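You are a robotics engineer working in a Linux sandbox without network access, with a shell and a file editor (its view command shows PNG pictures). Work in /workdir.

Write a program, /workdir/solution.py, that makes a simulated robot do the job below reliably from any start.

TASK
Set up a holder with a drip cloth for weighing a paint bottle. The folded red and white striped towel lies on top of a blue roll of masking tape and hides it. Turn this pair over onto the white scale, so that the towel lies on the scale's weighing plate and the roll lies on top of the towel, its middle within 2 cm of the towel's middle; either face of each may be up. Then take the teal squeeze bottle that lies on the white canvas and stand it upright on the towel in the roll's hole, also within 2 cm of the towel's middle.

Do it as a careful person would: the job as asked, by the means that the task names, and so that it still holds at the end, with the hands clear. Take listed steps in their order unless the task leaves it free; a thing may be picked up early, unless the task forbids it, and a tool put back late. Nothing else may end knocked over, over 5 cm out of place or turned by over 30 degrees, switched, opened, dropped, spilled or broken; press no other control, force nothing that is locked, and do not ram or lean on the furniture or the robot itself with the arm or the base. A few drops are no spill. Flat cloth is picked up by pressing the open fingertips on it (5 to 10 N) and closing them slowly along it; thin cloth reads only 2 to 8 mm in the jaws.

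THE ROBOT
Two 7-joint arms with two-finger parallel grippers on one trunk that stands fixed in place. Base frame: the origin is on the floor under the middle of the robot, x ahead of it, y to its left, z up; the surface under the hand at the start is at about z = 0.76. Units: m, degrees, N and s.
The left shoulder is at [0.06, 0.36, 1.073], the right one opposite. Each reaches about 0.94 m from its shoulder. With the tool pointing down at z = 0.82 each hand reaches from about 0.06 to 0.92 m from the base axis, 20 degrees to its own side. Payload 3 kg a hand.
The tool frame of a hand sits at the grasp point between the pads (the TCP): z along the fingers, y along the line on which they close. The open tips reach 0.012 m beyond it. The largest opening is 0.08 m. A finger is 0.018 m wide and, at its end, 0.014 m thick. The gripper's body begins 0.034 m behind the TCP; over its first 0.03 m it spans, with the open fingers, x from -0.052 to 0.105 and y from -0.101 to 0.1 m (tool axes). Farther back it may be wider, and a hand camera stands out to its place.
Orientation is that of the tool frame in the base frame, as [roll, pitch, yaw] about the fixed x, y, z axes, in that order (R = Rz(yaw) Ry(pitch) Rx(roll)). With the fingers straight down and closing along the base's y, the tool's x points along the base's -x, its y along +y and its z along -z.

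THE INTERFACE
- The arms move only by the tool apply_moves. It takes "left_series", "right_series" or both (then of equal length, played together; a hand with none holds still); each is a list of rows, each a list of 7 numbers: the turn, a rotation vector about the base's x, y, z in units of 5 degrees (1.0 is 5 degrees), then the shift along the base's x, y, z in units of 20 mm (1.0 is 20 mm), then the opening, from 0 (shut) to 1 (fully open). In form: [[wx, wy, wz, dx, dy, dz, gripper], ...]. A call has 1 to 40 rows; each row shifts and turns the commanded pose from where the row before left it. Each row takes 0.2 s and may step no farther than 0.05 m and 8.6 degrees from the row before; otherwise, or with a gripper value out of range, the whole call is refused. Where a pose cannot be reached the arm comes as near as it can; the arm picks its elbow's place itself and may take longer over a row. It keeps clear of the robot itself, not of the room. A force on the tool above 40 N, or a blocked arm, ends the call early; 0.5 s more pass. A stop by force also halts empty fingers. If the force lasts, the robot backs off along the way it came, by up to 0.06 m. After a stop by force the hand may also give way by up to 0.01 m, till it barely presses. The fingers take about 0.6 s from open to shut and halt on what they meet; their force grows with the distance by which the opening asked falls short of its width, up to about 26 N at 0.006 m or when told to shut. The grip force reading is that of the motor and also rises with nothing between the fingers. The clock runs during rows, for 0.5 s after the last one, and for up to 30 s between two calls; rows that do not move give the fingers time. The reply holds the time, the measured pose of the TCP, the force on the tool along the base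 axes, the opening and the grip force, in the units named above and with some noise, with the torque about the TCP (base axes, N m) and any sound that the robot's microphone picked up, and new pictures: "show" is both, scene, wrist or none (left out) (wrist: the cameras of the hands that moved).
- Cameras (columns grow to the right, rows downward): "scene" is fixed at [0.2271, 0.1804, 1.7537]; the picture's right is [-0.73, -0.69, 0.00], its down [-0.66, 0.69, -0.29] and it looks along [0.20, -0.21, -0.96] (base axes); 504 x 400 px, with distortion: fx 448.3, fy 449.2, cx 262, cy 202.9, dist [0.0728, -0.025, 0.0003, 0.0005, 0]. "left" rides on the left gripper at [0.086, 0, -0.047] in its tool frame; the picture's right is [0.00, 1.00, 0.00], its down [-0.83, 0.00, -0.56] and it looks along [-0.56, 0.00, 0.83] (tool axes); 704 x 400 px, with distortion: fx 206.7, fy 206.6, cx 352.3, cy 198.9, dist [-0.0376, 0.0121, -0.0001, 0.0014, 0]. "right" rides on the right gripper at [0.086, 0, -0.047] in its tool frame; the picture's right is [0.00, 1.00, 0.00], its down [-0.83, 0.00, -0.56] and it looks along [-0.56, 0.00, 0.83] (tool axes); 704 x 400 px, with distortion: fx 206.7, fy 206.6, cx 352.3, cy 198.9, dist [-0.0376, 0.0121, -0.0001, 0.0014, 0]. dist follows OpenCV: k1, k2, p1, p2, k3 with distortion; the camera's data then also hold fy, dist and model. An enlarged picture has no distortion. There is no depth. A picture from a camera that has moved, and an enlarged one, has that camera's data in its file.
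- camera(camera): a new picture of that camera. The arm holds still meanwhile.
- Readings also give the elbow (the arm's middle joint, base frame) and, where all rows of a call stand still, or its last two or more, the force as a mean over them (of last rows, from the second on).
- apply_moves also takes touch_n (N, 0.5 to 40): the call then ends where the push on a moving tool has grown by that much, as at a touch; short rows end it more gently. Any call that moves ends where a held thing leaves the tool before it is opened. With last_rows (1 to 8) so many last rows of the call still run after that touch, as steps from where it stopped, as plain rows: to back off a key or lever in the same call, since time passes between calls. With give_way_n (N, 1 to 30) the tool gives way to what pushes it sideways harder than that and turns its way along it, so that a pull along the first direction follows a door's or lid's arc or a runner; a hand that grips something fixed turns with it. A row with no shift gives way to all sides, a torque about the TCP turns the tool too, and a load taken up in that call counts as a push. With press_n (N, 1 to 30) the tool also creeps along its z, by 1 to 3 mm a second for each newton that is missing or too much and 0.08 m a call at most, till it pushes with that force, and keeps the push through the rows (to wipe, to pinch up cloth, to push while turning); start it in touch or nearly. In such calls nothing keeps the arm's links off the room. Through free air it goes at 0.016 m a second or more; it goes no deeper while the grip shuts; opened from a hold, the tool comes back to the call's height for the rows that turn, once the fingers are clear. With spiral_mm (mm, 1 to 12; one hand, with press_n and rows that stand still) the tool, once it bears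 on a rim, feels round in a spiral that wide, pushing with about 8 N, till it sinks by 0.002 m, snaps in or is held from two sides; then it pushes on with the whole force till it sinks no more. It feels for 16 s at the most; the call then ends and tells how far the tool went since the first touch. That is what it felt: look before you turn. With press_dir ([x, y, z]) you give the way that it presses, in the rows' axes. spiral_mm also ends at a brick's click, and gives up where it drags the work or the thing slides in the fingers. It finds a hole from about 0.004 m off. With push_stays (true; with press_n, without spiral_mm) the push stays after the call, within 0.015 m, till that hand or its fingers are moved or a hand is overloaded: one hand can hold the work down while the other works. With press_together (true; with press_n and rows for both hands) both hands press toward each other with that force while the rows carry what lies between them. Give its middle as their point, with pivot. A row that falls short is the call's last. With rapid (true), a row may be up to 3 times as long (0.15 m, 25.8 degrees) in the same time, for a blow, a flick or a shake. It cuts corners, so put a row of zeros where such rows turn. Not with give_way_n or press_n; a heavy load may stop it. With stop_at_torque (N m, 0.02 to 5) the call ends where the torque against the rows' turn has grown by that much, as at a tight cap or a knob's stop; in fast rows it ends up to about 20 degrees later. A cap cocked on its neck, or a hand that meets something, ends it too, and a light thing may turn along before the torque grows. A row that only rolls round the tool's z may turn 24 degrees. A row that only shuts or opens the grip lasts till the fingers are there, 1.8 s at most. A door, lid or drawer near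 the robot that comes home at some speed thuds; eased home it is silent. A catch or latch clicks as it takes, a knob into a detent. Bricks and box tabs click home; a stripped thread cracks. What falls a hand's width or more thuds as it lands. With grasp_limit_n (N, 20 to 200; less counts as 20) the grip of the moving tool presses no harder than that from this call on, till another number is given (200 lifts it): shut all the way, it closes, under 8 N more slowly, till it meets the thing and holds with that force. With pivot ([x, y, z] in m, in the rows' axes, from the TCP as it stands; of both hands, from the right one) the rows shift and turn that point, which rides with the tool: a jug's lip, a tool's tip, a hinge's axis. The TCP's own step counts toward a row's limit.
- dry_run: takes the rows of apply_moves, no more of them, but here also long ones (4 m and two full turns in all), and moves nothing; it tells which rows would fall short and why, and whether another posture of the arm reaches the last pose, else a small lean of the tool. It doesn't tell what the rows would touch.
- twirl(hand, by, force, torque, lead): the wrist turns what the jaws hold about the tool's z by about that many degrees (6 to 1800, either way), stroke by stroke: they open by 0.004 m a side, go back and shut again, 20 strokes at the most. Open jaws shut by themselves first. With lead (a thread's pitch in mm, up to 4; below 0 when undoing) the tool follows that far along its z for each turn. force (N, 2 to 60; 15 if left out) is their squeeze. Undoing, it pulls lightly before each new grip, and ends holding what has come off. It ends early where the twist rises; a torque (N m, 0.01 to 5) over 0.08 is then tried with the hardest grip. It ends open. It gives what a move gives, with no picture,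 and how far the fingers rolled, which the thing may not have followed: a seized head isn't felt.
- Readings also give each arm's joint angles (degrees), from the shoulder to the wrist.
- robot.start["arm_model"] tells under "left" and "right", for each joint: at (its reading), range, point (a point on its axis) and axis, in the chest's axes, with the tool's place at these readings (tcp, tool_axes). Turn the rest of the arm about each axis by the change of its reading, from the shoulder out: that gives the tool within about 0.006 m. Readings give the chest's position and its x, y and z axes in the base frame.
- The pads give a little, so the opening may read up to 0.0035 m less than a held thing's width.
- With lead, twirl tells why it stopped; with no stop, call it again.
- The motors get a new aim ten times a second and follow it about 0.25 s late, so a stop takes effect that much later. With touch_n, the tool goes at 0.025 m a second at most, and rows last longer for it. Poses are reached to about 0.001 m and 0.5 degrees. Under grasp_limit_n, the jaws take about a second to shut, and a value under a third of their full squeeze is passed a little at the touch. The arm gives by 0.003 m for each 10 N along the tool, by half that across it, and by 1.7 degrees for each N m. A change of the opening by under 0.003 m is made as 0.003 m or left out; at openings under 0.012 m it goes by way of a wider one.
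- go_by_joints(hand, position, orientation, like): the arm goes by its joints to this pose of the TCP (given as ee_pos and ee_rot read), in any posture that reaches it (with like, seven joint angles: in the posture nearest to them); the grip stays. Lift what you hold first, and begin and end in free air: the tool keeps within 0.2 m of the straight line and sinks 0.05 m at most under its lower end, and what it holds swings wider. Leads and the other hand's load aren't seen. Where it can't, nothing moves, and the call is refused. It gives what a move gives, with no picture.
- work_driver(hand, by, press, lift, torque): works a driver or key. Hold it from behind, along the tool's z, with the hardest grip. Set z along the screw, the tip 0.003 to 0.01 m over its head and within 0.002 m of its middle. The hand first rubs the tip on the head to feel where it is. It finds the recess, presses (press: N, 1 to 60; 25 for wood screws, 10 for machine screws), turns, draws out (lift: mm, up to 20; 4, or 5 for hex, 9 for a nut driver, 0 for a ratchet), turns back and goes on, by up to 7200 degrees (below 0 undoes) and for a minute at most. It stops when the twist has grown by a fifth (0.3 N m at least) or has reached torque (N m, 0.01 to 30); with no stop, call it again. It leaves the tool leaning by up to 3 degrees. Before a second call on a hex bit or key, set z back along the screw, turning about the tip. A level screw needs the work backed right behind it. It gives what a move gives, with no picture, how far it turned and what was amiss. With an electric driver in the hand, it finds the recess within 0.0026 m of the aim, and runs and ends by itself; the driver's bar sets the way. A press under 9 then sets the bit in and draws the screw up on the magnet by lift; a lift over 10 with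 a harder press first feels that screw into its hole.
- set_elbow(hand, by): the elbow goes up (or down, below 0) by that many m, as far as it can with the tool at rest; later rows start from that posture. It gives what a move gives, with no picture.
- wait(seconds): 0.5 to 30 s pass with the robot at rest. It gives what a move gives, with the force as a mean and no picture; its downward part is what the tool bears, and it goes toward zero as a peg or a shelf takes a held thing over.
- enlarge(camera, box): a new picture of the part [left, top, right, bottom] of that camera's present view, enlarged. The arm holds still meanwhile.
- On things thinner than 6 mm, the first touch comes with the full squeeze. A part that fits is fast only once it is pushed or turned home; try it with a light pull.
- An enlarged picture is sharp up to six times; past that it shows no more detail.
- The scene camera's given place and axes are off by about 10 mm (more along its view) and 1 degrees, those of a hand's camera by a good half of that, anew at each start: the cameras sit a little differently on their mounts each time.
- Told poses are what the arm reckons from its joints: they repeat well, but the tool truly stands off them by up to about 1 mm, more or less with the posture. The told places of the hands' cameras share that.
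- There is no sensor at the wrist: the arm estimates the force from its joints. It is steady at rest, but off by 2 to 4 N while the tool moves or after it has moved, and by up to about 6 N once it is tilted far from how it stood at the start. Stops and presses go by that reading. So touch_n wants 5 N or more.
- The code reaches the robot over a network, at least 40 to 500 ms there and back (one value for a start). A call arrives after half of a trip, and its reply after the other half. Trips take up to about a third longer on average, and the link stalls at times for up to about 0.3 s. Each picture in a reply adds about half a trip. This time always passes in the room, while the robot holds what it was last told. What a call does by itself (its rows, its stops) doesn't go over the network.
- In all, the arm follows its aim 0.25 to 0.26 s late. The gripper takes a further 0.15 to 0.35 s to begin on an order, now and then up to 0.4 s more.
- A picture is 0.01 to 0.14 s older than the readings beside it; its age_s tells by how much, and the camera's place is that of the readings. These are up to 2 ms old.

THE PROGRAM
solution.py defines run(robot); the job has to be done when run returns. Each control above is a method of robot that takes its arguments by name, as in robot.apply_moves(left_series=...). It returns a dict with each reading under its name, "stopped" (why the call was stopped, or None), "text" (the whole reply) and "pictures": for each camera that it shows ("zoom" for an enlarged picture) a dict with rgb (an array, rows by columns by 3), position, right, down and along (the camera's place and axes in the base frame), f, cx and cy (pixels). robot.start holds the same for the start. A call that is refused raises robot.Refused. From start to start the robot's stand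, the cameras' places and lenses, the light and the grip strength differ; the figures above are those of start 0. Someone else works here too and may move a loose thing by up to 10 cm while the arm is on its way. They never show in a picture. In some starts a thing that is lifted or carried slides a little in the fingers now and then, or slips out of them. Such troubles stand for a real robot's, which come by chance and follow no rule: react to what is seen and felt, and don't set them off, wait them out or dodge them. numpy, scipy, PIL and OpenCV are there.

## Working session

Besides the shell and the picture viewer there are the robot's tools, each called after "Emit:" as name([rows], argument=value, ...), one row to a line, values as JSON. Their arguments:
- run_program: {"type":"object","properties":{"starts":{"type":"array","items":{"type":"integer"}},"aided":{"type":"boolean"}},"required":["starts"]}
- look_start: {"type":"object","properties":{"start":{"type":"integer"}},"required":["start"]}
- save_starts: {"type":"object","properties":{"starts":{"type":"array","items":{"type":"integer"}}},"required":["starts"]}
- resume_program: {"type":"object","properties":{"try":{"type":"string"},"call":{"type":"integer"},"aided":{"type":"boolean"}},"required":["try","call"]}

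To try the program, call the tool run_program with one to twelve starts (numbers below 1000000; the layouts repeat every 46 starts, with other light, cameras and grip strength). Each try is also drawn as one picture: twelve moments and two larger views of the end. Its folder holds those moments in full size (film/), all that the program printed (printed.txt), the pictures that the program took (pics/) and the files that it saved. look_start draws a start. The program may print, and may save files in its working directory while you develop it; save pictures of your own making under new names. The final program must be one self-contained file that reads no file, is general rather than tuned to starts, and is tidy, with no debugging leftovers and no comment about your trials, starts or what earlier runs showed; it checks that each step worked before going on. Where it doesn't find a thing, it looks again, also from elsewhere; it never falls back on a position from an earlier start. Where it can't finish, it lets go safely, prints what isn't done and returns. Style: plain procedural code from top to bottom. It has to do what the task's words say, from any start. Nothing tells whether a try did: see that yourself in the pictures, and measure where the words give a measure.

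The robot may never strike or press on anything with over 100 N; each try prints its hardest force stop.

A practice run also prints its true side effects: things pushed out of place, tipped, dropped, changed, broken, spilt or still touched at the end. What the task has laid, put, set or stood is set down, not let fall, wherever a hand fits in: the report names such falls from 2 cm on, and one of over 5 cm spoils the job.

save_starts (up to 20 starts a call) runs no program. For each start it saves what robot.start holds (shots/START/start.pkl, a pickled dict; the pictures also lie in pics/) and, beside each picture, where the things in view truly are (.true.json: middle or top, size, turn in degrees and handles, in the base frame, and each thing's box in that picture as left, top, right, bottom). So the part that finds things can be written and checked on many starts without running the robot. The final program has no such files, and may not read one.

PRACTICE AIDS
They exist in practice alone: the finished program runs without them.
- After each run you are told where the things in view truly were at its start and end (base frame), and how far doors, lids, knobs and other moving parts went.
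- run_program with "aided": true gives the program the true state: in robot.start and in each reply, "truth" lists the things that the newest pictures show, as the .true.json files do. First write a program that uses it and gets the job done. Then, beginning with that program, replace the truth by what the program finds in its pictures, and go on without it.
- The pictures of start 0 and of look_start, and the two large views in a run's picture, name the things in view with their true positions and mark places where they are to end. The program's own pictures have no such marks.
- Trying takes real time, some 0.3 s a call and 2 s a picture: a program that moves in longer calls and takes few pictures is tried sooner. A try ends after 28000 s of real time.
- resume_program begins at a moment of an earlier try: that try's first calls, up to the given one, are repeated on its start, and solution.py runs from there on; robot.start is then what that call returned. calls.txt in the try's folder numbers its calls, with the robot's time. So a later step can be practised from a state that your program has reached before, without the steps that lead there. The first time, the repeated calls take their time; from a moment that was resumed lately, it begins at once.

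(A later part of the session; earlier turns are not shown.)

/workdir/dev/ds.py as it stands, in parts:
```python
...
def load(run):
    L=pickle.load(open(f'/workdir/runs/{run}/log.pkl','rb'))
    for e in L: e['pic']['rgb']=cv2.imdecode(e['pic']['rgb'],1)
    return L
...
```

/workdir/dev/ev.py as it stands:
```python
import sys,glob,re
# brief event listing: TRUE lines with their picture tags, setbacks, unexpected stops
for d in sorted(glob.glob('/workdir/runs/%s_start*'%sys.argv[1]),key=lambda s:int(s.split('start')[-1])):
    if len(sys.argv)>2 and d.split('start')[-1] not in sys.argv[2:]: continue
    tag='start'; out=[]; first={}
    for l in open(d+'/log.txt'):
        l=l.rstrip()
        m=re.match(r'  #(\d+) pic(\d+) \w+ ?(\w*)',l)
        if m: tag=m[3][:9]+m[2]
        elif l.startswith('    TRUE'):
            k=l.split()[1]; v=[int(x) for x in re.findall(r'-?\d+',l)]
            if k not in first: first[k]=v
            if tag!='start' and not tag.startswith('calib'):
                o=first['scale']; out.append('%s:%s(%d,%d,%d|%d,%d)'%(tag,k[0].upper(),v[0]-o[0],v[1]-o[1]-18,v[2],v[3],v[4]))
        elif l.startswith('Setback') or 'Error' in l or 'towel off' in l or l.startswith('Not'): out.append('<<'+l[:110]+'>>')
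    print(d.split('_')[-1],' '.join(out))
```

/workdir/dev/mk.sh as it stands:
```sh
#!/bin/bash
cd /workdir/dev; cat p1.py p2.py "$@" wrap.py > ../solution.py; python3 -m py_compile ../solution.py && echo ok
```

```bash
cd /workdir; sed -n '18,75p' runs/028_start15/log.txt | cut -c1-190; python3 dev/ev.py 028 16
```

```text
  #12 t19 l work/next_step/scoop_towel [347 233 890] F [ 0  2 -1] gap 80.1/0  q [12, -14, -6, 169, 73, 48, -56]
  #13 pic5 left work/next_step/scoop_towel
DBG via (array([ 0.0012, -0.0019, -0.0002]), 0.0021410604176664103)
  #14 t24 l work/next_step/scoop_towel [348 199 810] F [1 2 0] gap 80.1/0  q [17, 7, -2, 162, 96, 46, -76]
  #15 t27 l work/next_step/scoop_towel/set_fingers [348 198 810] F [0 0 2] gap 18.7/38  q [17, 7, -2, 162, 95, 46, -76]
  #16 t29 l work/next_step/scoop_towel [347 174 927] F [1 0 0] gap 0.0/7 stopped in row 10 (left hand): the held thing left the tool; the commanded  q [18, -21, 1, 169, 78, 45, -45]
Setback: stopped in row 10 (left hand): the held thing left the tool; the commanded pose is now the measured one
  #17 t31 l work/let_go/set_fingers [347 174 927] F [1 1 0] gap 0.0/29  q [18, -21, 1, 169, 78, 45, -46]
  #18 t33 l work/let_go/withdraw [346 210 972] F [0 2 0] gap 0.0/29  q [12, -33, -2, 171, 62, 52, -35]
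  #19 t35 l work/let_go/withdraw [ 501  200 1130] F [ 0  0 -1] gap 0.0/29  q [10, -18, -4, 136, 50, 67, -17]
  #20 t37 l work/let_go/withdraw/by_joints [ 500  200 1130] F [ 1  3 -2] gap 0.0/29  q [19, -16, 1, 127, 0, 69, 20]
  #21 t41 l work/next_step/inspect_scale/look_down [419 -81 999] F [1 5 0] gap 79.6/0  q [31, 18, 16, 104, 13, 76, 41]
  #22 pic6 left work/next_step/inspect_scale/look_down
    TRUE towel [350 152 788 -91   0]
DBG scale [ 0.3612 -0.1004  0.778 ] 0.5 towel [0.3484 0.1525 0.7846] 0.005050105420223167 roll None
  #23 t44 l work/next_step/scoop_towel/look_closely/look_down [407 152 916] F [-1  3 -1] gap 79.6/0  q [19, 2, 7, 139, 12, 62, 19]
  #24 pic7 left work/next_step/scoop_towel/look_closely/look_down
DBG edge -94.04017767279254 -0.0 False -0.002270864262517436 [0.4318 0.1442 0.7911] [0.3526 0.1498 0.7911] 0.00739602058389421
  #25 t49 l work/next_step/scoop_towel [436 144 890] F [ 1  3 -1] gap 79.6/0  q [14, 23, 10, 116, 11, 86, -75]
  #26 pic8 left work/next_step/scoop_towel
DBG via (array([0.0015, 0.0024, 0.0005]), 0.005531852714948231)
  #27 t54 l work/next_step/scoop_towel [402 146 810] F [ 3  3 -2] gap 79.6/0  q [15, 29, 10, 123, 11, 73, -76]
  #28 t57 l work/next_step/scoop_towel/set_fingers [402 146 812] F [2 3 1] gap 19.1/40  q [15, 29, 11, 123, 11, 74, -76]
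  #29 t59 l work/next_step/scoop_towel [372 149 943] F [ 4  1 -3] gap 16.9/40  q [13, 9, 13, 129, 14, 87, -74]
  #30 t63 l work/next_step/lay_towel/hover [ 361 -136  945] F [-2  1 -2] gap 16.7/40  q [31, 12, 29, 131, 105, 19, -40]
  #31 pic9 right work/next_step/lay_towel/hover
    TRUE towel [ 359 -162  870    2   67]
  #32 t69 l work/next_step/lay_towel [361 -41 823] F [-1  1  0] gap 16.7/40  q [29, 20, 23, 137, 112, 19, -59]
  #33 t70 l work/next_step/lay_towel/set_fingers [361 -41 824] F [-1  2  0] gap 39.8/0  q [29, 20, 23, 137, 112, 19, -59]
  #34 t72 l work/next_step/lay_towel [360 -14 820] F [1 2 0] gap 39.8/0  q [29, 19, 24, 139, 102, 12, -48]
  #35 t74 l work/next_step/lay_towel [360  14 904] F [ 0  2 -3] gap 39.8/0  q [55, 2, -6, 145, 0, 33, 50]
  #36 t77 l work/next_step/inspect_scale/look_down [ 420  -81 1000] F [ 2  3 -2] gap 79.9/0  q [50, 18, -6, 104, 20, 78, 37]
  #37 pic10 left work/next_step/inspect_scale/look_down
    TRUE towel [ 358 -107  786    1    0]
DBG scale [ 0.3612 -0.1004  0.778 ] 0.5 towel [ 0.3576 -0.1034  0.7878] 0.0010670970864211124 roll (array([0.3512, 0.1514, 0.7731]), 0.0001972166648621676)
  #38 t80 l work/next_step/pick_roll/look_closely/look_down [409 152 904] F [ 1  4 -1] gap 79.9/0  q [39, 4, -12, 138, 13, 61, 18]
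  #39 pic11 left work/next_step/pick_roll/look_closely/look_down
  #40 t83 l work/next_step/pick_roll [348 199 832] F [2 2 1] gap 55.9/0  q [42, -2, -13, 168, -2, 14, 33]
  #41 pic12 left work/next_step/pick_roll
  #42 t84 l work/next_step/pick_roll [349 200 806] F [ 1  3 -1] gap 55.9/0  q [42, 4, -11, 167, 6, 9, 27]
  #43 t88 l work/next_step/pick_roll/feel_down [349 199 776] F [ 1  3 -1] gap 55.9/0  q [36, 12, -3, 165, 13, 2, 22]
  #44 t90 l work/next_step/pick_roll/set_fingers [349 199 776] F [ 0  3 -1] gap 18.5/40  q [35, 12, -3, 165, 14, 2, 21]
  #45 t92 l work/next_step/set_roll [350 200 846] F [-1  2 -1] gap 18.5/40  q [42, -6, -14, 168, -5, 18, 35]
  #46 t96 l work/next_step/set_roll/hover [356 -57 846] F [ 2  2 -3] gap 18.5/40  q [58, 17, -3, 135, 2, 28, 54]
  #47 pic13 right work/next_step/set_roll/hover
    TRUE roll [ 357 -104  843  -92    0]
  #48 t104 l work/next_step/set_roll/feel_down [357 -57 810] F [ 1  1 -1] gap 18.5/40 stopped in row 37 (left hand): the force on the tool changed by as much as  q [58, 22, -3, 135, 3, 23, 5
  #49 t106 l work/next_step/set_roll/set_fingers [357 -57 810] F [ 1  1 -1] gap 39.6/0  q [58, 22, -3, 135, 3, 24, 53]
  #50 t107 l work/next_step/set_roll [357 -57 870] F [ 0  1 -1] gap 39.6/0  q [58, 13, -3, 135, 2, 31, 54]
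  #51 t109 l work/next_step/inspect_scale/look_down [419 -80 999] F [ 2  4 -2] gap 79.4/0  q [49, 18, -5, 104, 19, 77, 37]
  #52 pic14 left work/next_step/inspect_scale/look_down
    TRUE roll [ 357 -104  807  -92    0]
DBG scale [ 0.3612 -0.1004  0.778 ] 0.5 towel [ 0.3569 -0.1039  0.787 ] 0.000824053757662727 roll (array([ 0.3561, -0.1033,  0.807 ]), 0.00019008270963892846)
  #53 t111 l work/next_step/find_bottle [ 419  -80 1080] F [ 1  3 -1] gap 79.4/0  q [49, 14, -4, 98, 18, 87, 40]
  #54 t116 l work/next_step/find_bottle/by_joints [ 700  100 1080] F [ 0  1 -2] gap 79.4/0  q [54, 14, -33, 116, -26, 17, -134]
  #55 t118 l work/next_step/find_bottle/look_down [ 714   29 1078] F [-3  1 -1] gap 79.4/0  q [54, 21, -29, 105, -23, 22, -131]
  #56 pic15 left work/next_step/find_bottle/look_down
  #57 t120 l work/next_step/find_bottle/look_down [ 714  171 1079] F [-2 -1 -1] gap 79.4/0  q [46, 12, -31, 119, -22, 14, -143]
start16 work0:R(-15,252,772|-90,0) work6:T(1,-62,875|-91,76) work7:T(-1,1,786|-90,0) <<Setback: stopped in row 4 (left hand): the held thing left the tool; the commanded pose is now the measured on>> work13:R(-3,2,843|-91,0) work14:R(-3,2,807|-91,0) work18:B(106,232,782|-90,90) <<Setback: stopped in row 10 (left hand): the held thing left the tool; the commanded pose is now the measured o>> work19:B(158,236,782|-88,90) work23:B(99,231,782|-90,90) work24:B(0,2,904|-100,0) work26:B(-5,0,855|-100,0)
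```

```bash
cd /workdir; grep -n -B7 -A3 "Setback" runs/028_start16/log.txt | cut -c1-200; grep -h -A1 -B1 -E "DBG (found|close|held|stood)" runs/028_start{12,16}/log.txt | grep -E "TRUE b|DBG" | cut -c1-200
```

```text
36-  #26 pic8 left work/next_step/pick_roll/look_closely/look_down
37-  #27 t54 l work/next_step/pick_roll [397 246 833] F [0 0 0] gap 56.0/0  q [32, 1, -13, 164, 0, 15, 22]
38-  #28 pic9 left work/next_step/pick_roll
39-  #29 t55 l work/next_step/pick_roll [399 245 806] F [0 1 0] gap 56.0/0  q [31, 7, -11, 163, 7, 10, 17]
40-  #30 t59 l work/next_step/pick_roll/feel_down [399 246 776] F [0 0 0] gap 56.0/0  q [27, 14, -5, 161, 12, 5, 13]
41-  #31 t61 l work/next_step/pick_roll/set_fingers [399 246 776] F [0 0 0] gap 18.6/36  q [26, 14, -5, 161, 12, 5, 12]
42-  #32 t62 l work/next_step/set_roll [399 246 827] F [-1  0 -1] gap 0.0/28 stopped in row 4 (left hand): the held thing left the tool; the commanded p q [33, 2, -14, 164, 1, 14, 21]
43:Setback: stopped in row 4 (left hand): the held thing left the tool; the commanded pose is now the measured one
44-  #33 t64 l work/let_go/set_fingers [399 246 826] F [-1  0  0] gap 0.0/28  q [33, 2, -14, 164, 2, 14, 20]
45-  #34 t66 l work/let_go/withdraw [399 246 887] F [0 1 0] gap 0.0/28  q [31, -11, -13, 164, -6, 27, 26]
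46-  #35 t68 l work/let_go/withdraw [ 500  200 1130] F [-1  0  0] gap 0.0/27  q [31, -16, -10, 127, -3, 69, 26]
--
90-  #75 pic18 left work/next_step/stand_bottle/grip_bottle
91-    TRUE bottle [521 180 782 -90  90]
92-DBG close (array([0.5221, 0.1803, 0.7817]), array([ 1.    , -0.0096,  0.    ]), 0.0018446595796881016)
93-  #76 t153 l work/next_step/stand_bottle/grip_bottle [536 180 783] F [-1  0  0] gap 67.6/0  q [26, 31, -7, 120, 13, 49, -171]
94-  #77 t155 l work/next_step/stand_bottle/grip_bottle/set_fingers [536 180 783] F [-1  0  1] gap 43.7/36  q [26, 31, -7, 120, 13, 49, -171]
95-  #78 t157 l work/next_step/stand_bottle [536 180 818] F [-1 -1 -1] gap 43.7/36  q [26, 27, -7, 120, 12, 52, -170]
96-  #79 t160 l work/next_step/stand_bottle [537 179 871] F [2 0 1] gap 0.0/26 stopped in row 10 (left hand): the held thing left the tool; the commanded  q [-7, 14, 19, 141, -77, 5, -98]
97:Setback: stopped in row 10 (left hand): the held thing left the tool; the commanded pose is now the measured one
98-  #80 t162 l work/let_go/set_fingers [537 179 871] F [1 1 1] gap 0.0/27  q [-7, 14, 19, 141, -77, 5, -99]
99-  #81 t164 l work/let_go/withdraw [517 184 926] F [2 0 1] gap 0.0/27  q [-15, 0, 31, 152, -37, 5, -132]
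100-  #82 t166 l work/let_go/withdraw [ 500  199 1130] F [2 0 1] gap 0.0/26  q [5, -29, 16, 146, 5, 38, -168]
DBG found (array([0.8776, 0.0917, 0.8646]), array([ 0.9985, -0.022 , -0.0505]), 0.0008403226605385153)
DBG close (array([0.8735, 0.0918, 0.867 ]), array([ 0.9986, -0.0121, -0.0505]), 0.00048711641356693027)
    TRUE bottle [575 132 782 -90  90]
DBG close (array([0.5742, 0.1316, 0.7813]), array([0.9998, 0.0179, 0.    ]), 0.0015552937217630481)
DBG held (array([ 0.47  , -0.0971,  0.9077]), array([ 0.029 , -0.0015,  0.9996]), 0.0008390782991200028) [ 0.4673 -0.0974  0.9098]
DBG stood (array([ 0.4663, -0.098 ,  0.8578]), array([-0.0002, -0.0258,  0.9997]), 0.0022490150183696062)
DBG found (array([0.8286, 0.1421, 0.8689]), array([ 0.999 , -0.0112, -0.0428]), 0.0007384552229644189)
DBG close (array([0.8254, 0.1418, 0.8692]), array([ 0.9989, -0.0204, -0.0428]), 0.0004806571141715842)
    TRUE bottle [521 180 782 -90  90]
DBG close (array([0.5221, 0.1803, 0.7817]), array([ 1.    , -0.0096,  0.    ]), 0.0018446595796881016)
DBG found (array([0.5753, 0.1842, 0.7773]), array([0.9992, 0.012 , 0.0372]), 0.002785841917099926)
DBG close (array([0.574 , 0.1839, 0.7819]), array([0.9988, 0.0306, 0.0372]), 0.0004903403106269655)
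    TRUE bottle [514 179 782 -90  90]
DBG close (array([0.5165, 0.1786, 0.7836]), array([1.    , 0.0058, 0.    ]), 0.0016630965443228554)
DBG held (array([ 0.4167, -0.0497,  0.9023]), array([0.004 , 0.0005, 1.    ]), 0.000957737698561642) [ 0.413  -0.0496  0.9113]
DBG stood (array([ 0.4105, -0.0513,  0.8605]), array([-0.035 , -0.0018,  0.9994]), 0.0023085681639256634)
```

```bash
cd /workdir/dev; cat > wrap.py <<'EOF'


# ======== DEV WRAPPER
import pickle as _pk, sys as _sys, os as _os, traceback as _tb, builtins as _bi
np.set_printoptions(precision=4, suppress=True, linewidth=200, legacy='1.25')
_LOG=[];_TXT=[]
_NM={'folded tea towel':'towel','masking tape':'roll','teal paint bottle':'bottle','white paint scale':'scale'}
def print(*a):
    s=' '.join(str(x) for x in a); _TXT.append(s)
    if not s.startswith(('DBG',' ')): _bi.print(s.replace('; the commanded pose is now the measured one','')[:130])
class _Spy:
    def __init__(s,r):
        s._r=r; s.start=r.start; s._last={}; s._n=0; s._truth(r.start,'start'); s._gap=0.08; s._inj=None
        if 'INJ' in globals():
            p=r.start['pictures']['scene']; key=round(float(p['position'][0]),4)
            s._inj=[list(x) for x in INJ[_KEYS[key]]]; print('INJ',s._inj)
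    def _truth(s,r,who):
        t=r.get('truth')
        if not t: return None
        if isinstance(t,dict): t=t.get('things',t)
        T={x['name']:x for x in t}
        for n,k in _NM.items():
            if n in T:
                v=np.r_[np.array(T[n]['centre'])*1000,T[n]['yaw'],T[n]['tilt']]
                if k not in s._last or np.abs(v-s._last[k]).max()>2.5:
                    print('    TRUE',k,v.round().astype(int)); s._last[k]=v
        return T
    def __getattr__(s,name):
        f=getattr(s._r,name)
        if not callable(f) or isinstance(f,type): return f
        def g(**k):
            who='/'.join(x.name for x in _tb.extract_stack()[:-1] if x.name in globals() and x.name not in('run','_run','play','move','arrive','look','work','next_step'))
            r=None
            if s._inj and name=='apply_moves' and who==s._inj[0][0] and 'left_series' in k and k['left_series'][0][6]==0 and 0.005<s._gap<0.05:
                s._inj[0][1]-=1
                if s._inj[0][1]<0:
                    rows=k['left_series']; n=max(1,int((len(rows)-1)*s._inj[0][2])-1); o=(s._gap+0.012)/0.08; s._inj.pop(0)
                    f(left_series=rows[:n]+[x[:6]+[o] for x in (rows+rows[-1:]*3)[n:n+3]]+[[0]*6+[o]]*2)
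                    r=dict(f(left_series=[[0]*7]*2)); r['stopped']='INJECTED'; s._n+=1
            if r is None: r=f(**k)
            s._n+=1
            if name=='camera':
                c=k['camera']; print('  #%d pic%d %s %s'%(s._n,len(_LOG),c,who)); T=s._truth(r,who); p=dict(r['pictures'][c]); p['rgb']=cv2.imencode('.png',p['rgb'])[1]
                _LOG.append(dict(tag=who,cam=c,pic=p,truth=T,n=s._n))
            elif name=='dry_run':
                if 'every row' not in r['text']: print('  #%d dry'%s._n,r['text'][:150])
            else:
                h='right' if 'right_series' in k and 'left_series' not in k else 'left'; s._gap=r['left_finger_gap']
                print('  #%d t%.0f %s %s'%(s._n,r['clock'],h[0],who),np.round(np.array(r[h+'_ee_pos'])*1000).astype(int),'F',np.round(r[h+'_wrist_force']).astype(int),'g%.1f'%(1000*r[h+'_finger_gap']),(r['stopped'] or '').replace('stopped in ','').replace('(left hand): the','')[:50],'q',str(np.round(r[h+'_joint angles']).astype(int).tolist()).replace(' ',''))
            return r
        return g
_run=run
def run(robot):
    try: _run(_Spy(robot))
    except _Stop as e: print('STOP',e)
    except Exception: print(_tb.format_exc()[-190:]); _TXT.append(_tb.format_exc())
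    finally:
        _pk.dump(_LOG,open('log.pkl','wb')); open('log.txt','w').write('\n'.join(_TXT)+'\n')
class _Stop(Exception): pass
EOF
cat > inj.py <<'EOF'
# inj.py "start:phase,nth,frac[;...]" ... [stop=fn]  -> writes xi.py
import sys,pickle
I={};K={};stop=None
for a in sys.argv[1:]:
    if a.startswith('stop='): stop=a[5:]; continue
    s,r=a.split(':'); s=int(s)
    I[s]=[(x.split(',')[0],int(x.split(',')[1]),float(x.split(',')[2])) for x in r.split(';')]
    K[round(float(pickle.load(open(f'/workdir/shots/{s}/start.pkl','rb'))['pictures']['scene']['position'][0]),4)]=s
assert len(K)==len(I)
t=f'\nINJ={I!r}\n_KEYS={K!r}\n'
if stop: t+=f'def {stop}(*a): raise _Stop("{stop}")\n'
open('xi.py','w').write(t)
EOF
python3 inj.py 0:scoop_towel,0,1.0 1:lay_towel/hover,0,0.2 2:lay_towel/hover,0,0.4 3:lay_towel/hover,0,0.6 4:lay_towel/hover,0,0.8 5:lay_towel/hover,0,1.0 6:lay_towel,0,0.5 7:scoop_towel,0,0.7 stop=pick_roll && ./mk.sh xi.py
```

```text
ok
```

Emit:
run_program(starts=[0,1,2,3,4,5,6,7], aided=true)

```text
start 0: the program ran to its end; ended at 88 s after 38 calls; force stops 0; side effects: none; picture: runs/029_start0/film.png
truly, at the start (base frame, m): folded tea towel middle [0.35, 0.15, 0.793], turned -90.0 degrees; white paint scale pan top [0.365, -0.102, 0.778], turned 0.0 degrees; teal paint bottle middle [0.774, 0.092, 0.87], turned -91.0 degrees; white paint scale middle [0.365, -0.12, 0.769], turned 0.0 degrees; white paint scale tare button middle [0.413, -0.199, 0.779], slid to -0.0 (shut 0.0, open 0.002); green paint bottle middle [0.773, -0.041, 0.87], turned -91.0 degrees; dark blue paint bottle middle [0.776, -0.091, 0.87], turned -92.0 degrees; cream paint bottle middle [0.774, 0.003, 0.87], turned -91.0 degrees; stand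 cup middle [0.738, 0.423, 0.786], turned -80.0 degrees; green paint bottle cap middle [0.83, -0.042, 0.87], turned -91.0 degrees; dark blue paint bottle cap middle [0.833, -0.092, 0.87], turned -92.0 degrees; cream paint bottle cap middle [0.831, 0.002, 0.87], turned -91.0 degrees; green paint bottle nozzle middle [0.848, -0.043, 0.87], turned to 0.0 degrees (shut 0.0, open 180.0); dark blue paint bottle nozzle middle [0.851, -0.093, 0.87], turned to 0.0 degrees (shut 0.0, open 180.0); cream paint bottle nozzle middle [0.85, 0.002, 0.87], turned to 0.0 degrees (shut 0.0, open 180.0); teal paint bottle cap middle [0.831, 0.091, 0.87], turned -91.0 degrees
truly, at the end (base frame, m): folded tea towel middle [0.369, -0.104, 0.786], turned -2.0 degrees; white paint scale pan top [0.365, -0.102, 0.778], turned 0.0 degrees; masking tape middle [0.351, 0.148, 0.772], turned -90.0 degrees; teal paint bottle middle [0.774, 0.092, 0.87], turned -91.0 degrees; white paint scale tare button middle [0.413, -0.199, 0.779], slid to -0.0 (shut 0.0, open 0.002); white paint scale middle [0.365, -0.12, 0.769], turned 0.0 degrees; green paint bottle middle [0.773, -0.041, 0.87], turned -91.0 degrees; dark blue paint bottle middle [0.776, -0.091, 0.87], turned -92.0 degrees; cream paint bottle middle [0.774, 0.003, 0.87], turned -91.0 degrees; paint cup middle [0.66, -0.575, 0.816], turned -70.0 degrees; green paint bottle cap middle [0.83, -0.042, 0.87], turned -91.0 degrees; dark blue paint bottle cap middle [0.833, -0.092, 0.87], turned -92.0 degrees; stand cup middle [0.737, -0.425, 0.786], turned -10.0 degrees; cream paint bottle cap middle [0.831, 0.002, 0.87], turned -91.0 degrees; green paint bottle nozzle middle [0.848, -0.043, 0.87], turned to 0.0 degrees (shut 0.0, open 180.0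); dark blue paint bottle nozzle middle [0.851, -0.093, 0.87], turned to 0.0 degrees (shut 0.0, open 180.0)
truly, parts that move: white paint scale tare button slides from 0 (shut) to 2 (open) mm: -0 at the start, -0 to -0 on the way, -0 at the end; green paint bottle nozzle turns from 0 (shut) to 180 (open) degrees: 0 at the start, 0 to 0 on the way, 0 at the end; dark blue paint bottle nozzle turns from 0 (shut) to 180 (open) degrees: 0 at the start, 0 to 0 on the way, 0 at the end; cream paint bottle nozzle turns from 0 (shut) to 180 (open) degrees: 0 at the start, 0 to 0 on the way, 0 at the end; teal paint bottle nozzle turns from 0 (shut) to 180 (open) degrees: 0 at the start, 0 to 0 on the way, 0 at the end
INJ [['scoop_towel', 0, 1.0]]
Setback: INJECTED
STOP pick_roll

start 1: the program ran to its end; ended at 86 s after 39 calls; force stops 0; side effects: none; picture: runs/029_start1/film.png
truly, at the start (base frame, m): folded tea towel middle [0.4, 0.2, 0.793], turned -90.0 degrees; white paint scale pan top [0.415, -0.052, 0.778], turned 0.0 degrees; teal paint bottle middle [0.824, 0.142, 0.87], turned -91.0 degrees; white paint scale tare button middle [0.463, -0.149, 0.779], slid to -0.0 (shut 0.0, open 0.002); white paint scale middle [0.415, -0.07, 0.769], turned 0.0 degrees; dark blue paint bottle middle [0.826, -0.041, 0.87], turned -92.0 degrees; stand cup middle [0.788, 0.473, 0.786], turned -80.0 degrees; green paint bottle middle [0.823, 0.009, 0.87], turned -91.0 degrees; cream paint bottle middle [0.824, 0.053, 0.87], turned -91.0 degrees; dark blue paint bottle cap middle [0.883, -0.042, 0.87], turned -92.0 degrees; green paint bottle cap middle [0.88, 0.008, 0.87], turned -91.0 degrees; cream paint bottle cap middle [0.881, 0.052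, 0.87], turned -91.0 degrees; dark blue paint bottle nozzle middle [0.901, -0.043, 0.87], turned to 0.0 degrees (shut 0.0, open 180.0); green paint bottle nozzle middle [0.898, 0.007, 0.87], turned to 0.0 degrees (shut 0.0, open 180.0)
truly, at the end (base frame, m): folded tea towel middle [0.431, -0.045, 0.786], turned 8.0 degrees; white paint scale pan top [0.415, -0.052, 0.778], turned 0.0 degrees; masking tape middle [0.401, 0.198, 0.772], turned -90.0 degrees; teal paint bottle middle [0.824, 0.142, 0.87], turned -91.0 degrees; white paint scale tare button middle [0.463, -0.149, 0.779], slid to -0.0 (shut 0.0, open 0.002); white paint scale middle [0.415, -0.07, 0.769], turned 0.0 degrees; green paint bottle middle [0.823, 0.009, 0.87], turned -91.0 degrees; dark blue paint bottle middle [0.826, -0.041, 0.87], turned -92.0 degrees; cream paint bottle middle [0.824, 0.053, 0.87], turned -91.0 degrees; paint cup middle [0.71, -0.525, 0.816], turned -70.0 degrees; green paint bottle cap middle [0.88, 0.008, 0.87], turned -91.0 degrees; dark blue paint bottle cap middle [0.883, -0.042, 0.87], turned -92.0 degrees; cream paint bottle cap middle [0.881, 0.052, 0.87], turned -91.0 degrees; green paint bottle nozzle middle [0.898, 0.007, 0.87], turned to 0.0 degrees (shut 0.0, open 180.0); dark blue paint bottle nozzle middle [0.901, -0.043, 0.87], turned to 0.0 degrees (shut 0.0, open 180.0)
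truly, parts that move: white paint scale tare button slides from 0 (shut) to 2 (open) mm: -0 at the start, -0 to -0 on the way, -0 at the end; dark blue paint bottle nozzle turns from 0 (shut) to 180 (open) degrees: 0 at the start, 0 to 0 on the way, 0 at the end; green paint bottle nozzle turns from 0 (shut) to 180 (open) degrees: 0 at the start, 0 to 0 on the way, 0 at the end; cream paint bottle nozzle turns from 0 (shut) to 180 (open) degrees: 0 at the start, 0 to 0 on the way, 0 at the end; teal paint bottle nozzle turns from 0 (shut) to 180 (open) degrees: 0 at the start, 0 to 0 on the way, 0 at the end
INJ [['lay_towel/hover', 0, 0.2]]
Setback: INJECTED
STOP pick_roll

start 2: the program ran to its end; ended at 340 s after 166 calls; force stops 0; side effects: tea towel was dropped, not set down; folded tea towel was let fall 8 cm into its place; picture: runs/029_start2/film.png
truly, at the start (base frame, m): folded tea towel middle [0.45, 0.15, 0.793], turned -90.0 degrees; white paint scale pan top [0.465, -0.102, 0.778], turned 0.0 degrees; teal paint bottle middle [0.874, 0.092, 0.87], turned -91.0 degrees; white paint scale tare button middle [0.514, -0.199, 0.779], slid to -0.0 (shut 0.0, open 0.002); white paint scale middle [0.465, -0.12, 0.769], turned 0.0 degrees; dark blue paint bottle middle [0.876, -0.09, 0.87], turned -92.0 degrees; green paint bottle middle [0.873, -0.041, 0.87], turned -91.0 degrees; cream paint bottle middle [0.874, 0.003, 0.87], turned -91.0 degrees; stand cup middle [0.837, 0.423, 0.786], turned -80.0 degrees; dark blue paint bottle cap middle [0.933, -0.092, 0.87], turned -92.0 degrees; green paint bottle cap middle [0.93, -0.042, 0.87], turned -91.0 degrees; dark blue paint bottle nozzle middle [0.951, -0.093, 0.87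], turned to 0.0 degrees (shut 0.0, open 180.0); cream paint bottle cap middle [0.931, 0.002, 0.87], turned -91.0 degrees; green paint bottle nozzle middle [0.948, -0.042, 0.87], turned to 0.0 degrees (shut 0.0, open 180.0); cream paint bottle nozzle middle [0.95, 0.002, 0.87], turned to 0.0 degrees (shut 0.0, open 180.0); canvas middle [0.95, 0.0, 0.83], turned -90.0 degrees
truly, at the end (base frame, m): folded tea towel middle [0.457, 0.055, 0.79], turned -88.0 degrees; white paint scale pan top [0.465, -0.102, 0.778], turned 0.0 degrees; masking tape middle [0.45, 0.151, 0.772], turned -91.0 degrees; teal paint bottle middle [0.874, 0.092, 0.87], turned -91.0 degrees; white paint scale tare button middle [0.514, -0.199, 0.779], slid to -0.0 (shut 0.0, open 0.002); white paint scale middle [0.465, -0.12, 0.769], turned 0.0 degrees; paint cup middle [0.76, -0.575, 0.816], turned -70.0 degrees; stand cup middle [0.838, -0.425, 0.786], turned -10.0 degrees
truly, parts that move: white paint scale tare button slides from 0 (shut) to 2 (open) mm: -0 at the start, -0 to -0 on the way, -0 at the end; dark blue paint bottle nozzle turns from 0 (shut) to 180 (open) degrees: 0 at the start, 0 to 0 on the way, 0 at the end; green paint bottle nozzle turns from 0 (shut) to 180 (open) degrees: 0 at the start, 0 to 0 on the way, 0 at the end; cream paint bottle nozzle turns from 0 (shut) to 180 (open) degrees: 0 at the start, 0 to 0 on the way, 0 at the end; teal paint bottle nozzle turns from 0 (shut) to 180 (open) degrees: 0 at the start, 0 to 0 on the way, 0 at the end
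INJ [['lay_towel/hover', 0, 0.4]]
Setback: INJECTED
Setback: the towel is not to be seen
Setback: the towel is not to be seen
Setback: the towel is not to be seen
Setback: the towel is not to be seen
Setback: the towel is not to be seen
Setback: the towel is not to be seen
Setback: the towel is not to be seen
Setback: the towel is not to be seen
Setback: the towel is not to be seen
Not done

start 3: the program ran to its end; ended at 96 s after 44 calls; force stops 0; side effects: none; picture: runs/029_start3/film.png
truly, at the start (base frame, m): folded tea towel middle [0.4, 0.1, 0.793], turned -90.0 degrees; white paint scale pan top [0.415, -0.152, 0.778], turned 0.0 degrees; teal paint bottle middle [0.824, 0.042, 0.87], turned -91.0 degrees; white paint scale tare button middle [0.463, -0.249, 0.779], slid to -0.0 (shut 0.0, open 0.002); dark blue paint bottle middle [0.826, -0.141, 0.87], turned -92.0 degrees; white paint scale middle [0.415, -0.17, 0.769], turned 0.0 degrees; green paint bottle middle [0.823, -0.091, 0.87], turned -91.0 degrees; cream paint bottle middle [0.824, -0.047, 0.87], turned -91.0 degrees; dark blue paint bottle cap middle [0.883, -0.142, 0.87], turned -92.0 degrees; green paint bottle cap middle [0.88, -0.092, 0.87], turned -91.0 degrees; dark blue paint bottle nozzle middle [0.901, -0.143, 0.87], turned to 0.0 degrees (shut 0.0, open 180.0); green paint bottle nozzle middle [0.898, -0.093, 0.87], turned to 0.0 degrees (shut 0.0, open 180.0); cream paint bottle cap middle [0.881, -0.048, 0.87], turned -91.0 degrees; stand cup middle [0.788, 0.373, 0.786], turned -80.0 degrees; cream paint bottle nozzle middle [0.899, -0.048, 0.87], turned to 0.0 degrees (shut 0.0, open 180.0); stand cup middle [0.787, -0.475, 0.786], turned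 -10.0 degrees
truly, at the end (base frame, m): folded tea towel middle [0.408, -0.16, 0.788], turned -7.0 degrees; white paint scale pan top [0.415, -0.152, 0.778], turned 0.0 degrees; masking tape middle [0.401, 0.096, 0.772], turned -90.0 degrees; teal paint bottle middle [0.824, 0.042, 0.87], turned -91.0 degrees; white paint scale tare button middle [0.463, -0.249, 0.779], slid to -0.0 (shut 0.0, open 0.002); white paint scale middle [0.415, -0.17, 0.769], turned 0.0 degrees; green paint bottle middle [0.823, -0.091, 0.87], turned -91.0 degrees; dark blue paint bottle middle [0.826, -0.141, 0.87], turned -92.0 degrees; cream paint bottle middle [0.824, -0.047, 0.87], turned -91.0 degrees; paint cup middle [0.71, -0.625, 0.816], turned -70.0 degrees; green paint bottle cap middle [0.88, -0.092, 0.87], turned -91.0 degrees; stand cup middle [0.787, -0.475, 0.786], turned -10.0 degrees; dark blue paint bottle cap middle [0.883, -0.142, 0.87], turned -92.0 degrees; cream paint bottle cap middle [0.881, -0.048, 0.87], turned -91.0 degrees; green paint bottle nozzle middle [0.898, -0.093, 0.87], turned to 0.0 degrees (shut 0.0, open 180.0); dark blue paint bottle nozzle middle [0.901, -0.143, 0.87], turned to 0.0 degrees (shut 0.0, open 180.0)
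truly, parts that move: white paint scale tare button slides from 0 (shut) to 2 (open) mm: -0 at the start, -0 to -0 on the way, -0 at the end; dark blue paint bottle nozzle turns from 0 (shut) to 180 (open) degrees: 0 at the start, 0 to 0 on the way, 0 at the end; green paint bottle nozzle turns from 0 (shut) to 180 (open) degrees: 0 at the start, 0 to 0 on the way, 0 at the end; cream paint bottle nozzle turns from 0 (shut) to 180 (open) degrees: 0 at the start, 0 to 0 on the way, 0 at the end; teal paint bottle nozzle turns from 0 (shut) to 180 (open) degrees: 0 at the start, 0 to 0 on the way, 0 at the end
INJ [['lay_towel/hover', 0, 0.6]]
Setback: INJECTED
STOP pick_roll

start 4: the program ran to its end; ended at 282 s after 118 calls; force stops 6, the hardest at 47 N; side effects: none; picture: runs/029_start4/film.png
truly, at the start (base frame, m): folded tea towel middle [0.4, 0.15, 0.793], turned -90.0 degrees; white paint scale pan top [0.415, -0.102, 0.778], turned 0.0 degrees; teal paint bottle middle [0.824, 0.092, 0.87], turned -91.0 degrees; white paint scale middle [0.415, -0.12, 0.769], turned 0.0 degrees; white paint scale tare button middle [0.463, -0.199, 0.779], slid to -0.0 (shut 0.0, open 0.002); stand cup middle [0.788, 0.423, 0.786], turned -80.0 degrees
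truly, at the end (base frame, m): folded tea towel middle [0.414, -0.216, 0.777], turned -69.0 degrees; white paint scale pan top [0.415, -0.102, 0.778], turned 0.0 degrees; masking tape middle [0.402, 0.149, 0.772], turned -90.0 degrees; teal paint bottle middle [0.824, 0.092, 0.87], turned -91.0 degrees; white paint scale middle [0.415, -0.12, 0.769], turned 0.0 degrees; paint cup middle [0.71, -0.575, 0.816], turned -70.0 degrees; stand cup middle [0.787, -0.425, 0.786], turned -10.0 degrees
truly, parts that move: white paint scale tare button slides from 0 (shut) to 2 (open) mm: -0 at the start, -0 to -0 on the way, -0 at the end; teal paint bottle nozzle turns from 0 (shut) to 180 (open) degrees: 0 at the start, 0 to 0 on the way, 0 at the end; green paint bottle nozzle turns from 0 (shut) to 180 (open) degrees: 0 at the start, 0 to 0 on the way, 0 at the end; dark blue paint bottle nozzle turns from 0 (shut) to 180 (open) degrees: 0 at the start, 0 to 0 on the way, 0 at the end; cream paint bottle nozzle turns from 0 (shut) to 180 (open) degrees: 0 at the start, 0 to 0 on the way, 0 at the end
INJ [['lay_towel/hover', 0, 0.8]]
Setback: stopped in row 10 (left hand): the held thing left the tool
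Setback: INJECTED
Setback: stopped in row 9 (left hand): the force on the tool changed by as much as was asked; the commanded pose now lies on the r
Setback: the towel is not in the fingers (gap 0 mm)
Setback: stopped in row 9 (left hand): the force on the tool passed its limit at 40 N (the readings are from after the stop)
Setback: stopped in row 8 (left hand): the force on the tool passed its limit at 40 N (the readings are from after the stop)
Setback: stopped in row 9 (left hand): the force on the tool passed its limit at 40 N (the readings are from after the stop)
Setback: stopped in row 4 (right hand): the force on the tool passed its limit at 47 N (the readings are from after the stop) (han
Setback: stopped in row 9 (right hand): the force on the tool passed its limit at 40 N (the readings are from after the stop)
Setback: stopped in row 3 (right hand): the force on the tool passed its limit at 40 N (the readings are from after the stop)
Not done

start 5: the program ran to its end; ended at 146 s after 62 calls; force stops 0; side effects: none; picture: runs/029_start5/film.png
truly, at the start (base frame, m): folded tea towel middle [0.35, 0.15, 0.793], turned -90.0 degrees; white paint scale pan top [0.365, -0.102, 0.778], turned 0.0 degrees; teal paint bottle middle [0.774, 0.092, 0.87], turned -91.0 degrees; dark blue paint bottle middle [0.776, -0.09, 0.87], turned -92.0 degrees; green paint bottle middle [0.773, -0.041, 0.87], turned -91.0 degrees; cream paint bottle middle [0.774, 0.003, 0.87], turned -91.0 degrees; dark blue paint bottle cap middle [0.833, -0.092, 0.87], turned -92.0 degrees; green paint bottle cap middle [0.83, -0.042, 0.87], turned -91.0 degrees; dark blue paint bottle nozzle middle [0.851, -0.093, 0.87], turned to 0.0 degrees (shut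 0.0, open 180.0); green paint bottle nozzle middle [0.848, -0.042, 0.87], turned to 0.0 degrees (shut 0.0, open 180.0); cream paint bottle cap middle [0.831, 0.002, 0.87], turned -91.0 degrees; cream paint bottle nozzle middle [0.85, 0.002, 0.87], turned to 0.0 degrees (shut 0.0, open 180.0); canvas middle [0.85, 0.0, 0.83], turned -90.0 degrees; teal paint bottle cap middle [0.831, 0.091, 0.87], turned -91.0 degrees; teal paint bottle nozzle middle [0.849, 0.09, 0.87], turned to 0.0 degrees (shut 0.0, open 180.0); white paint scale tare button middle [0.414, -0.199, 0.779], slid to -0.0 (shut 0.0, open 0.002)
truly, at the end (base frame, m): folded tea towel middle [0.367, -0.102, 0.786], turned 1.0 degrees; white paint scale pan top [0.365, -0.102, 0.778], turned 0.0 degrees; masking tape middle [0.351, 0.15, 0.772], turned -90.0 degrees; teal paint bottle middle [0.774, 0.092, 0.87], turned -91.0 degrees; white paint scale tare button middle [0.414, -0.199, 0.779], slid to -0.0 (shut 0.0, open 0.002); white paint scale middle [0.365, -0.12, 0.769], turned 0.0 degrees; green paint bottle middle [0.773, -0.041, 0.87], turned -91.0 degrees; dark blue paint bottle middle [0.776, -0.09, 0.87], turned -92.0 degrees; cream paint bottle middle [0.774, 0.003, 0.87], turned -91.0 degrees; paint cup middle [0.66, -0.575, 0.816], turned -70.0 degrees; green paint bottle cap middle [0.83, -0.042, 0.87], turned -91.0 degrees; dark blue paint bottle cap middle [0.833, -0.092, 0.87], turned -92.0 degrees; stand cup middle [0.738, -0.425, 0.786], turned -10.0 degrees; cream paint bottle cap middle [0.831, 0.002, 0.87], turned -91.0 degrees; green paint bottle nozzle middle [0.848, -0.042, 0.87], turned to 0.0 degrees (shut 0.0, open 180.0); dark blue paint bottle nozzle middle [0.851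, -0.093, 0.87], turned to 0.0 degrees (shut 0.0, open 180.0)
truly, parts that move: dark blue paint bottle nozzle turns from 0 (shut) to 180 (open) degrees: 0 at the start, 0 to 0 on the way, 0 at the end; green paint bottle nozzle turns from 0 (shut) to 180 (open) degrees: 0 at the start, 0 to 0 on the way, 0 at the end; cream paint bottle nozzle turns from 0 (shut) to 180 (open) degrees: 0 at the start, 0 to 0 on the way, 0 at the end; teal paint bottle nozzle turns from 0 (shut) to 180 (open) degrees: 0 at the start, 0 to 0 on the way, 0 at the end; white paint scale tare button slides from 0 (shut) to 2 (open) mm: -0 at the start, -0 to -0 on the way, -0 at the end
INJ [['lay_towel/hover', 0, 1.0]]
Setback: INJECTED
Setback: stopped in row 6 (left hand): the held thing left the tool
STOP pick_roll

start 6: the program ran to its end; ended at 110 s after 48 calls; force stops 0; side effects: none; picture: runs/029_start6/film.png
truly, at the start (base frame, m): folded tea towel middle [0.4, 0.2, 0.793], turned -90.0 degrees; white paint scale pan top [0.415, -0.052, 0.778], turned 0.0 degrees; teal paint bottle middle [0.824, 0.142, 0.87], turned -91.0 degrees; white paint scale tare button middle [0.463, -0.149, 0.779], slid to -0.0 (shut 0.0, open 0.002); white paint scale middle [0.415, -0.07, 0.769], turned 0.0 degrees; stand cup middle [0.788, 0.473, 0.786], turned -80.0 degrees; dark blue paint bottle middle [0.826, -0.041, 0.87], turned -92.0 degrees; green paint bottle middle [0.823, 0.009, 0.87], turned -91.0 degrees; cream paint bottle middle [0.824, 0.053, 0.87], turned -91.0 degrees; dark blue paint bottle cap middle [0.883, -0.042, 0.87], turned -92.0 degrees; green paint bottle cap middle [0.88, 0.008, 0.87], turned -91.0 degrees
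truly, at the end (base frame, m): folded tea towel middle [0.413, -0.056, 0.786], turned 1.0 degrees; white paint scale pan top [0.415, -0.052, 0.778], turned 0.0 degrees; masking tape middle [0.4, 0.198, 0.772], turned -90.0 degrees; teal paint bottle middle [0.824, 0.142, 0.87], turned -91.0 degrees; white paint scale tare button middle [0.464, -0.149, 0.779], slid to -0.0 (shut 0.0, open 0.002); white paint scale middle [0.415, -0.07, 0.769], turned 0.0 degrees; green paint bottle middle [0.823, 0.009, 0.87], turned -91.0 degrees; dark blue paint bottle middle [0.826, -0.041, 0.87], turned -92.0 degrees; cream paint bottle middle [0.824, 0.053, 0.87], turned -91.0 degrees; paint cup middle [0.71, -0.525, 0.816], turned -70.0 degrees; green paint bottle cap middle [0.88, 0.008, 0.87], turned -91.0 degrees; dark blue paint bottle cap middle [0.883, -0.042, 0.87], turned -92.0 degrees; stand cup middle [0.787, -0.375, 0.786], turned -10.0 degrees; cream paint bottle cap middle [0.881, 0.052, 0.87], turned -91.0 degrees; green paint bottle nozzle middle [0.898, 0.007, 0.87], turned to 0.0 degrees (shut 0.0, open 180.0); dark blue paint bottle nozzle middle [0.901, -0.043, 0.87], turned to 0.0 degrees (shut 0.0, open 180.0)
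truly, parts that move: white paint scale tare button slides from 0 (shut) to 2 (open) mm: -0 at the start, -0 to -0 on the way, -0 at the end; cream paint bottle nozzle turns from 0 (shut) to 180 (open) degrees: 0 at the start, 0 to 0 on the way, 0 at the end; green paint bottle nozzle turns from 0 (shut) to 180 (open) degrees: 0 at the start, 0 to 0 on the way, 0 at the end; dark blue paint bottle nozzle turns from 0 (shut) to 180 (open) degrees: 0 at the start, 0 to 0 on the way, 0 at the end
INJ [['lay_towel', 0, 0.5]]
Setback: INJECTED
STOP pick_roll

start 7: the program ran to its end; ended at 85 s after 38 calls; force stops 0; side effects: none; picture: runs/029_start7/film.png
truly, at the start (base frame, m): folded tea towel middle [0.45, 0.15, 0.793], turned -90.0 degrees; white paint scale pan top [0.465, -0.102, 0.778], turned 0.0 degrees; teal paint bottle middle [0.874, 0.092, 0.87], turned -91.0 degrees; white paint scale middle [0.465, -0.12, 0.769], turned 0.0 degrees; white paint scale tare button middle [0.513, -0.199, 0.779], slid to -0.0 (shut 0.0, open 0.002); green paint bottle middle [0.873, -0.041, 0.87], turned -91.0 degrees; stand cup middle [0.838, 0.423, 0.786], turned -80.0 degrees; dark blue paint bottle middle [0.876, -0.091, 0.87], turned -92.0 degrees; cream paint bottle middle [0.874, 0.003, 0.87], turned -91.0 degrees
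truly, at the end (base frame, m): folded tea towel middle [0.463, -0.109, 0.786], turned -1.0 degrees; white paint scale pan top [0.465, -0.102, 0.778], turned 0.0 degrees; masking tape middle [0.45, 0.145, 0.772], turned -90.0 degrees; teal paint bottle middle [0.874, 0.092, 0.87], turned -91.0 degrees; white paint scale tare button middle [0.513, -0.199, 0.779], slid to -0.0 (shut 0.0, open 0.002); white paint scale middle [0.465, -0.12, 0.769], turned 0.0 degrees; green paint bottle middle [0.873, -0.041, 0.87], turned -91.0 degrees; dark blue paint bottle middle [0.876, -0.091, 0.87], turned -92.0 degrees; cream paint bottle middle [0.874, 0.003, 0.87], turned -91.0 degrees; paint cup middle [0.76, -0.575, 0.816], turned -70.0 degrees; green paint bottle cap middle [0.93, -0.042, 0.87], turned -91.0 degrees; dark blue paint bottle cap middle [0.933, -0.092, 0.87], turned -92.0 degrees; cream paint bottle cap middle [0.931, 0.002, 0.87], turned -91.0 degrees; green paint bottle nozzle middle [0.948, -0.043, 0.87], turned to 0.0 degrees (shut 0.0, open 180.0); dark blue paint bottle nozzle middle [0.951, -0.093, 0.87], turned to 0.0 degrees (shut 0.0, open 180.0)
truly, parts that move: white paint scale tare button slides from 0 (shut) to 2 (open) mm: -0 at the start, -0 to -0 on the way, -0 at the end; green paint bottle nozzle turns from 0 (shut) to 180 (open) degrees: 0 at the start, 0 to 0 on the way, 0 at the end; dark blue paint bottle nozzle turns from 0 (shut) to 180 (open) degrees: 0 at the start, 0 to 0 on the way, 0 at the end; teal paint bottle nozzle turns from 0 (shut) to 180 (open) degrees: 0 at the start, 0 to 0 on the way, 0 at the end; cream paint bottle nozzle turns from 0 (shut) to 180 (open) degrees: 0 at the start, 0 to 0 on the way, 0 at the end
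INJ [['scoop_towel', 0, 0.7]]
Setback: INJECTED
STOP pick_roll
```

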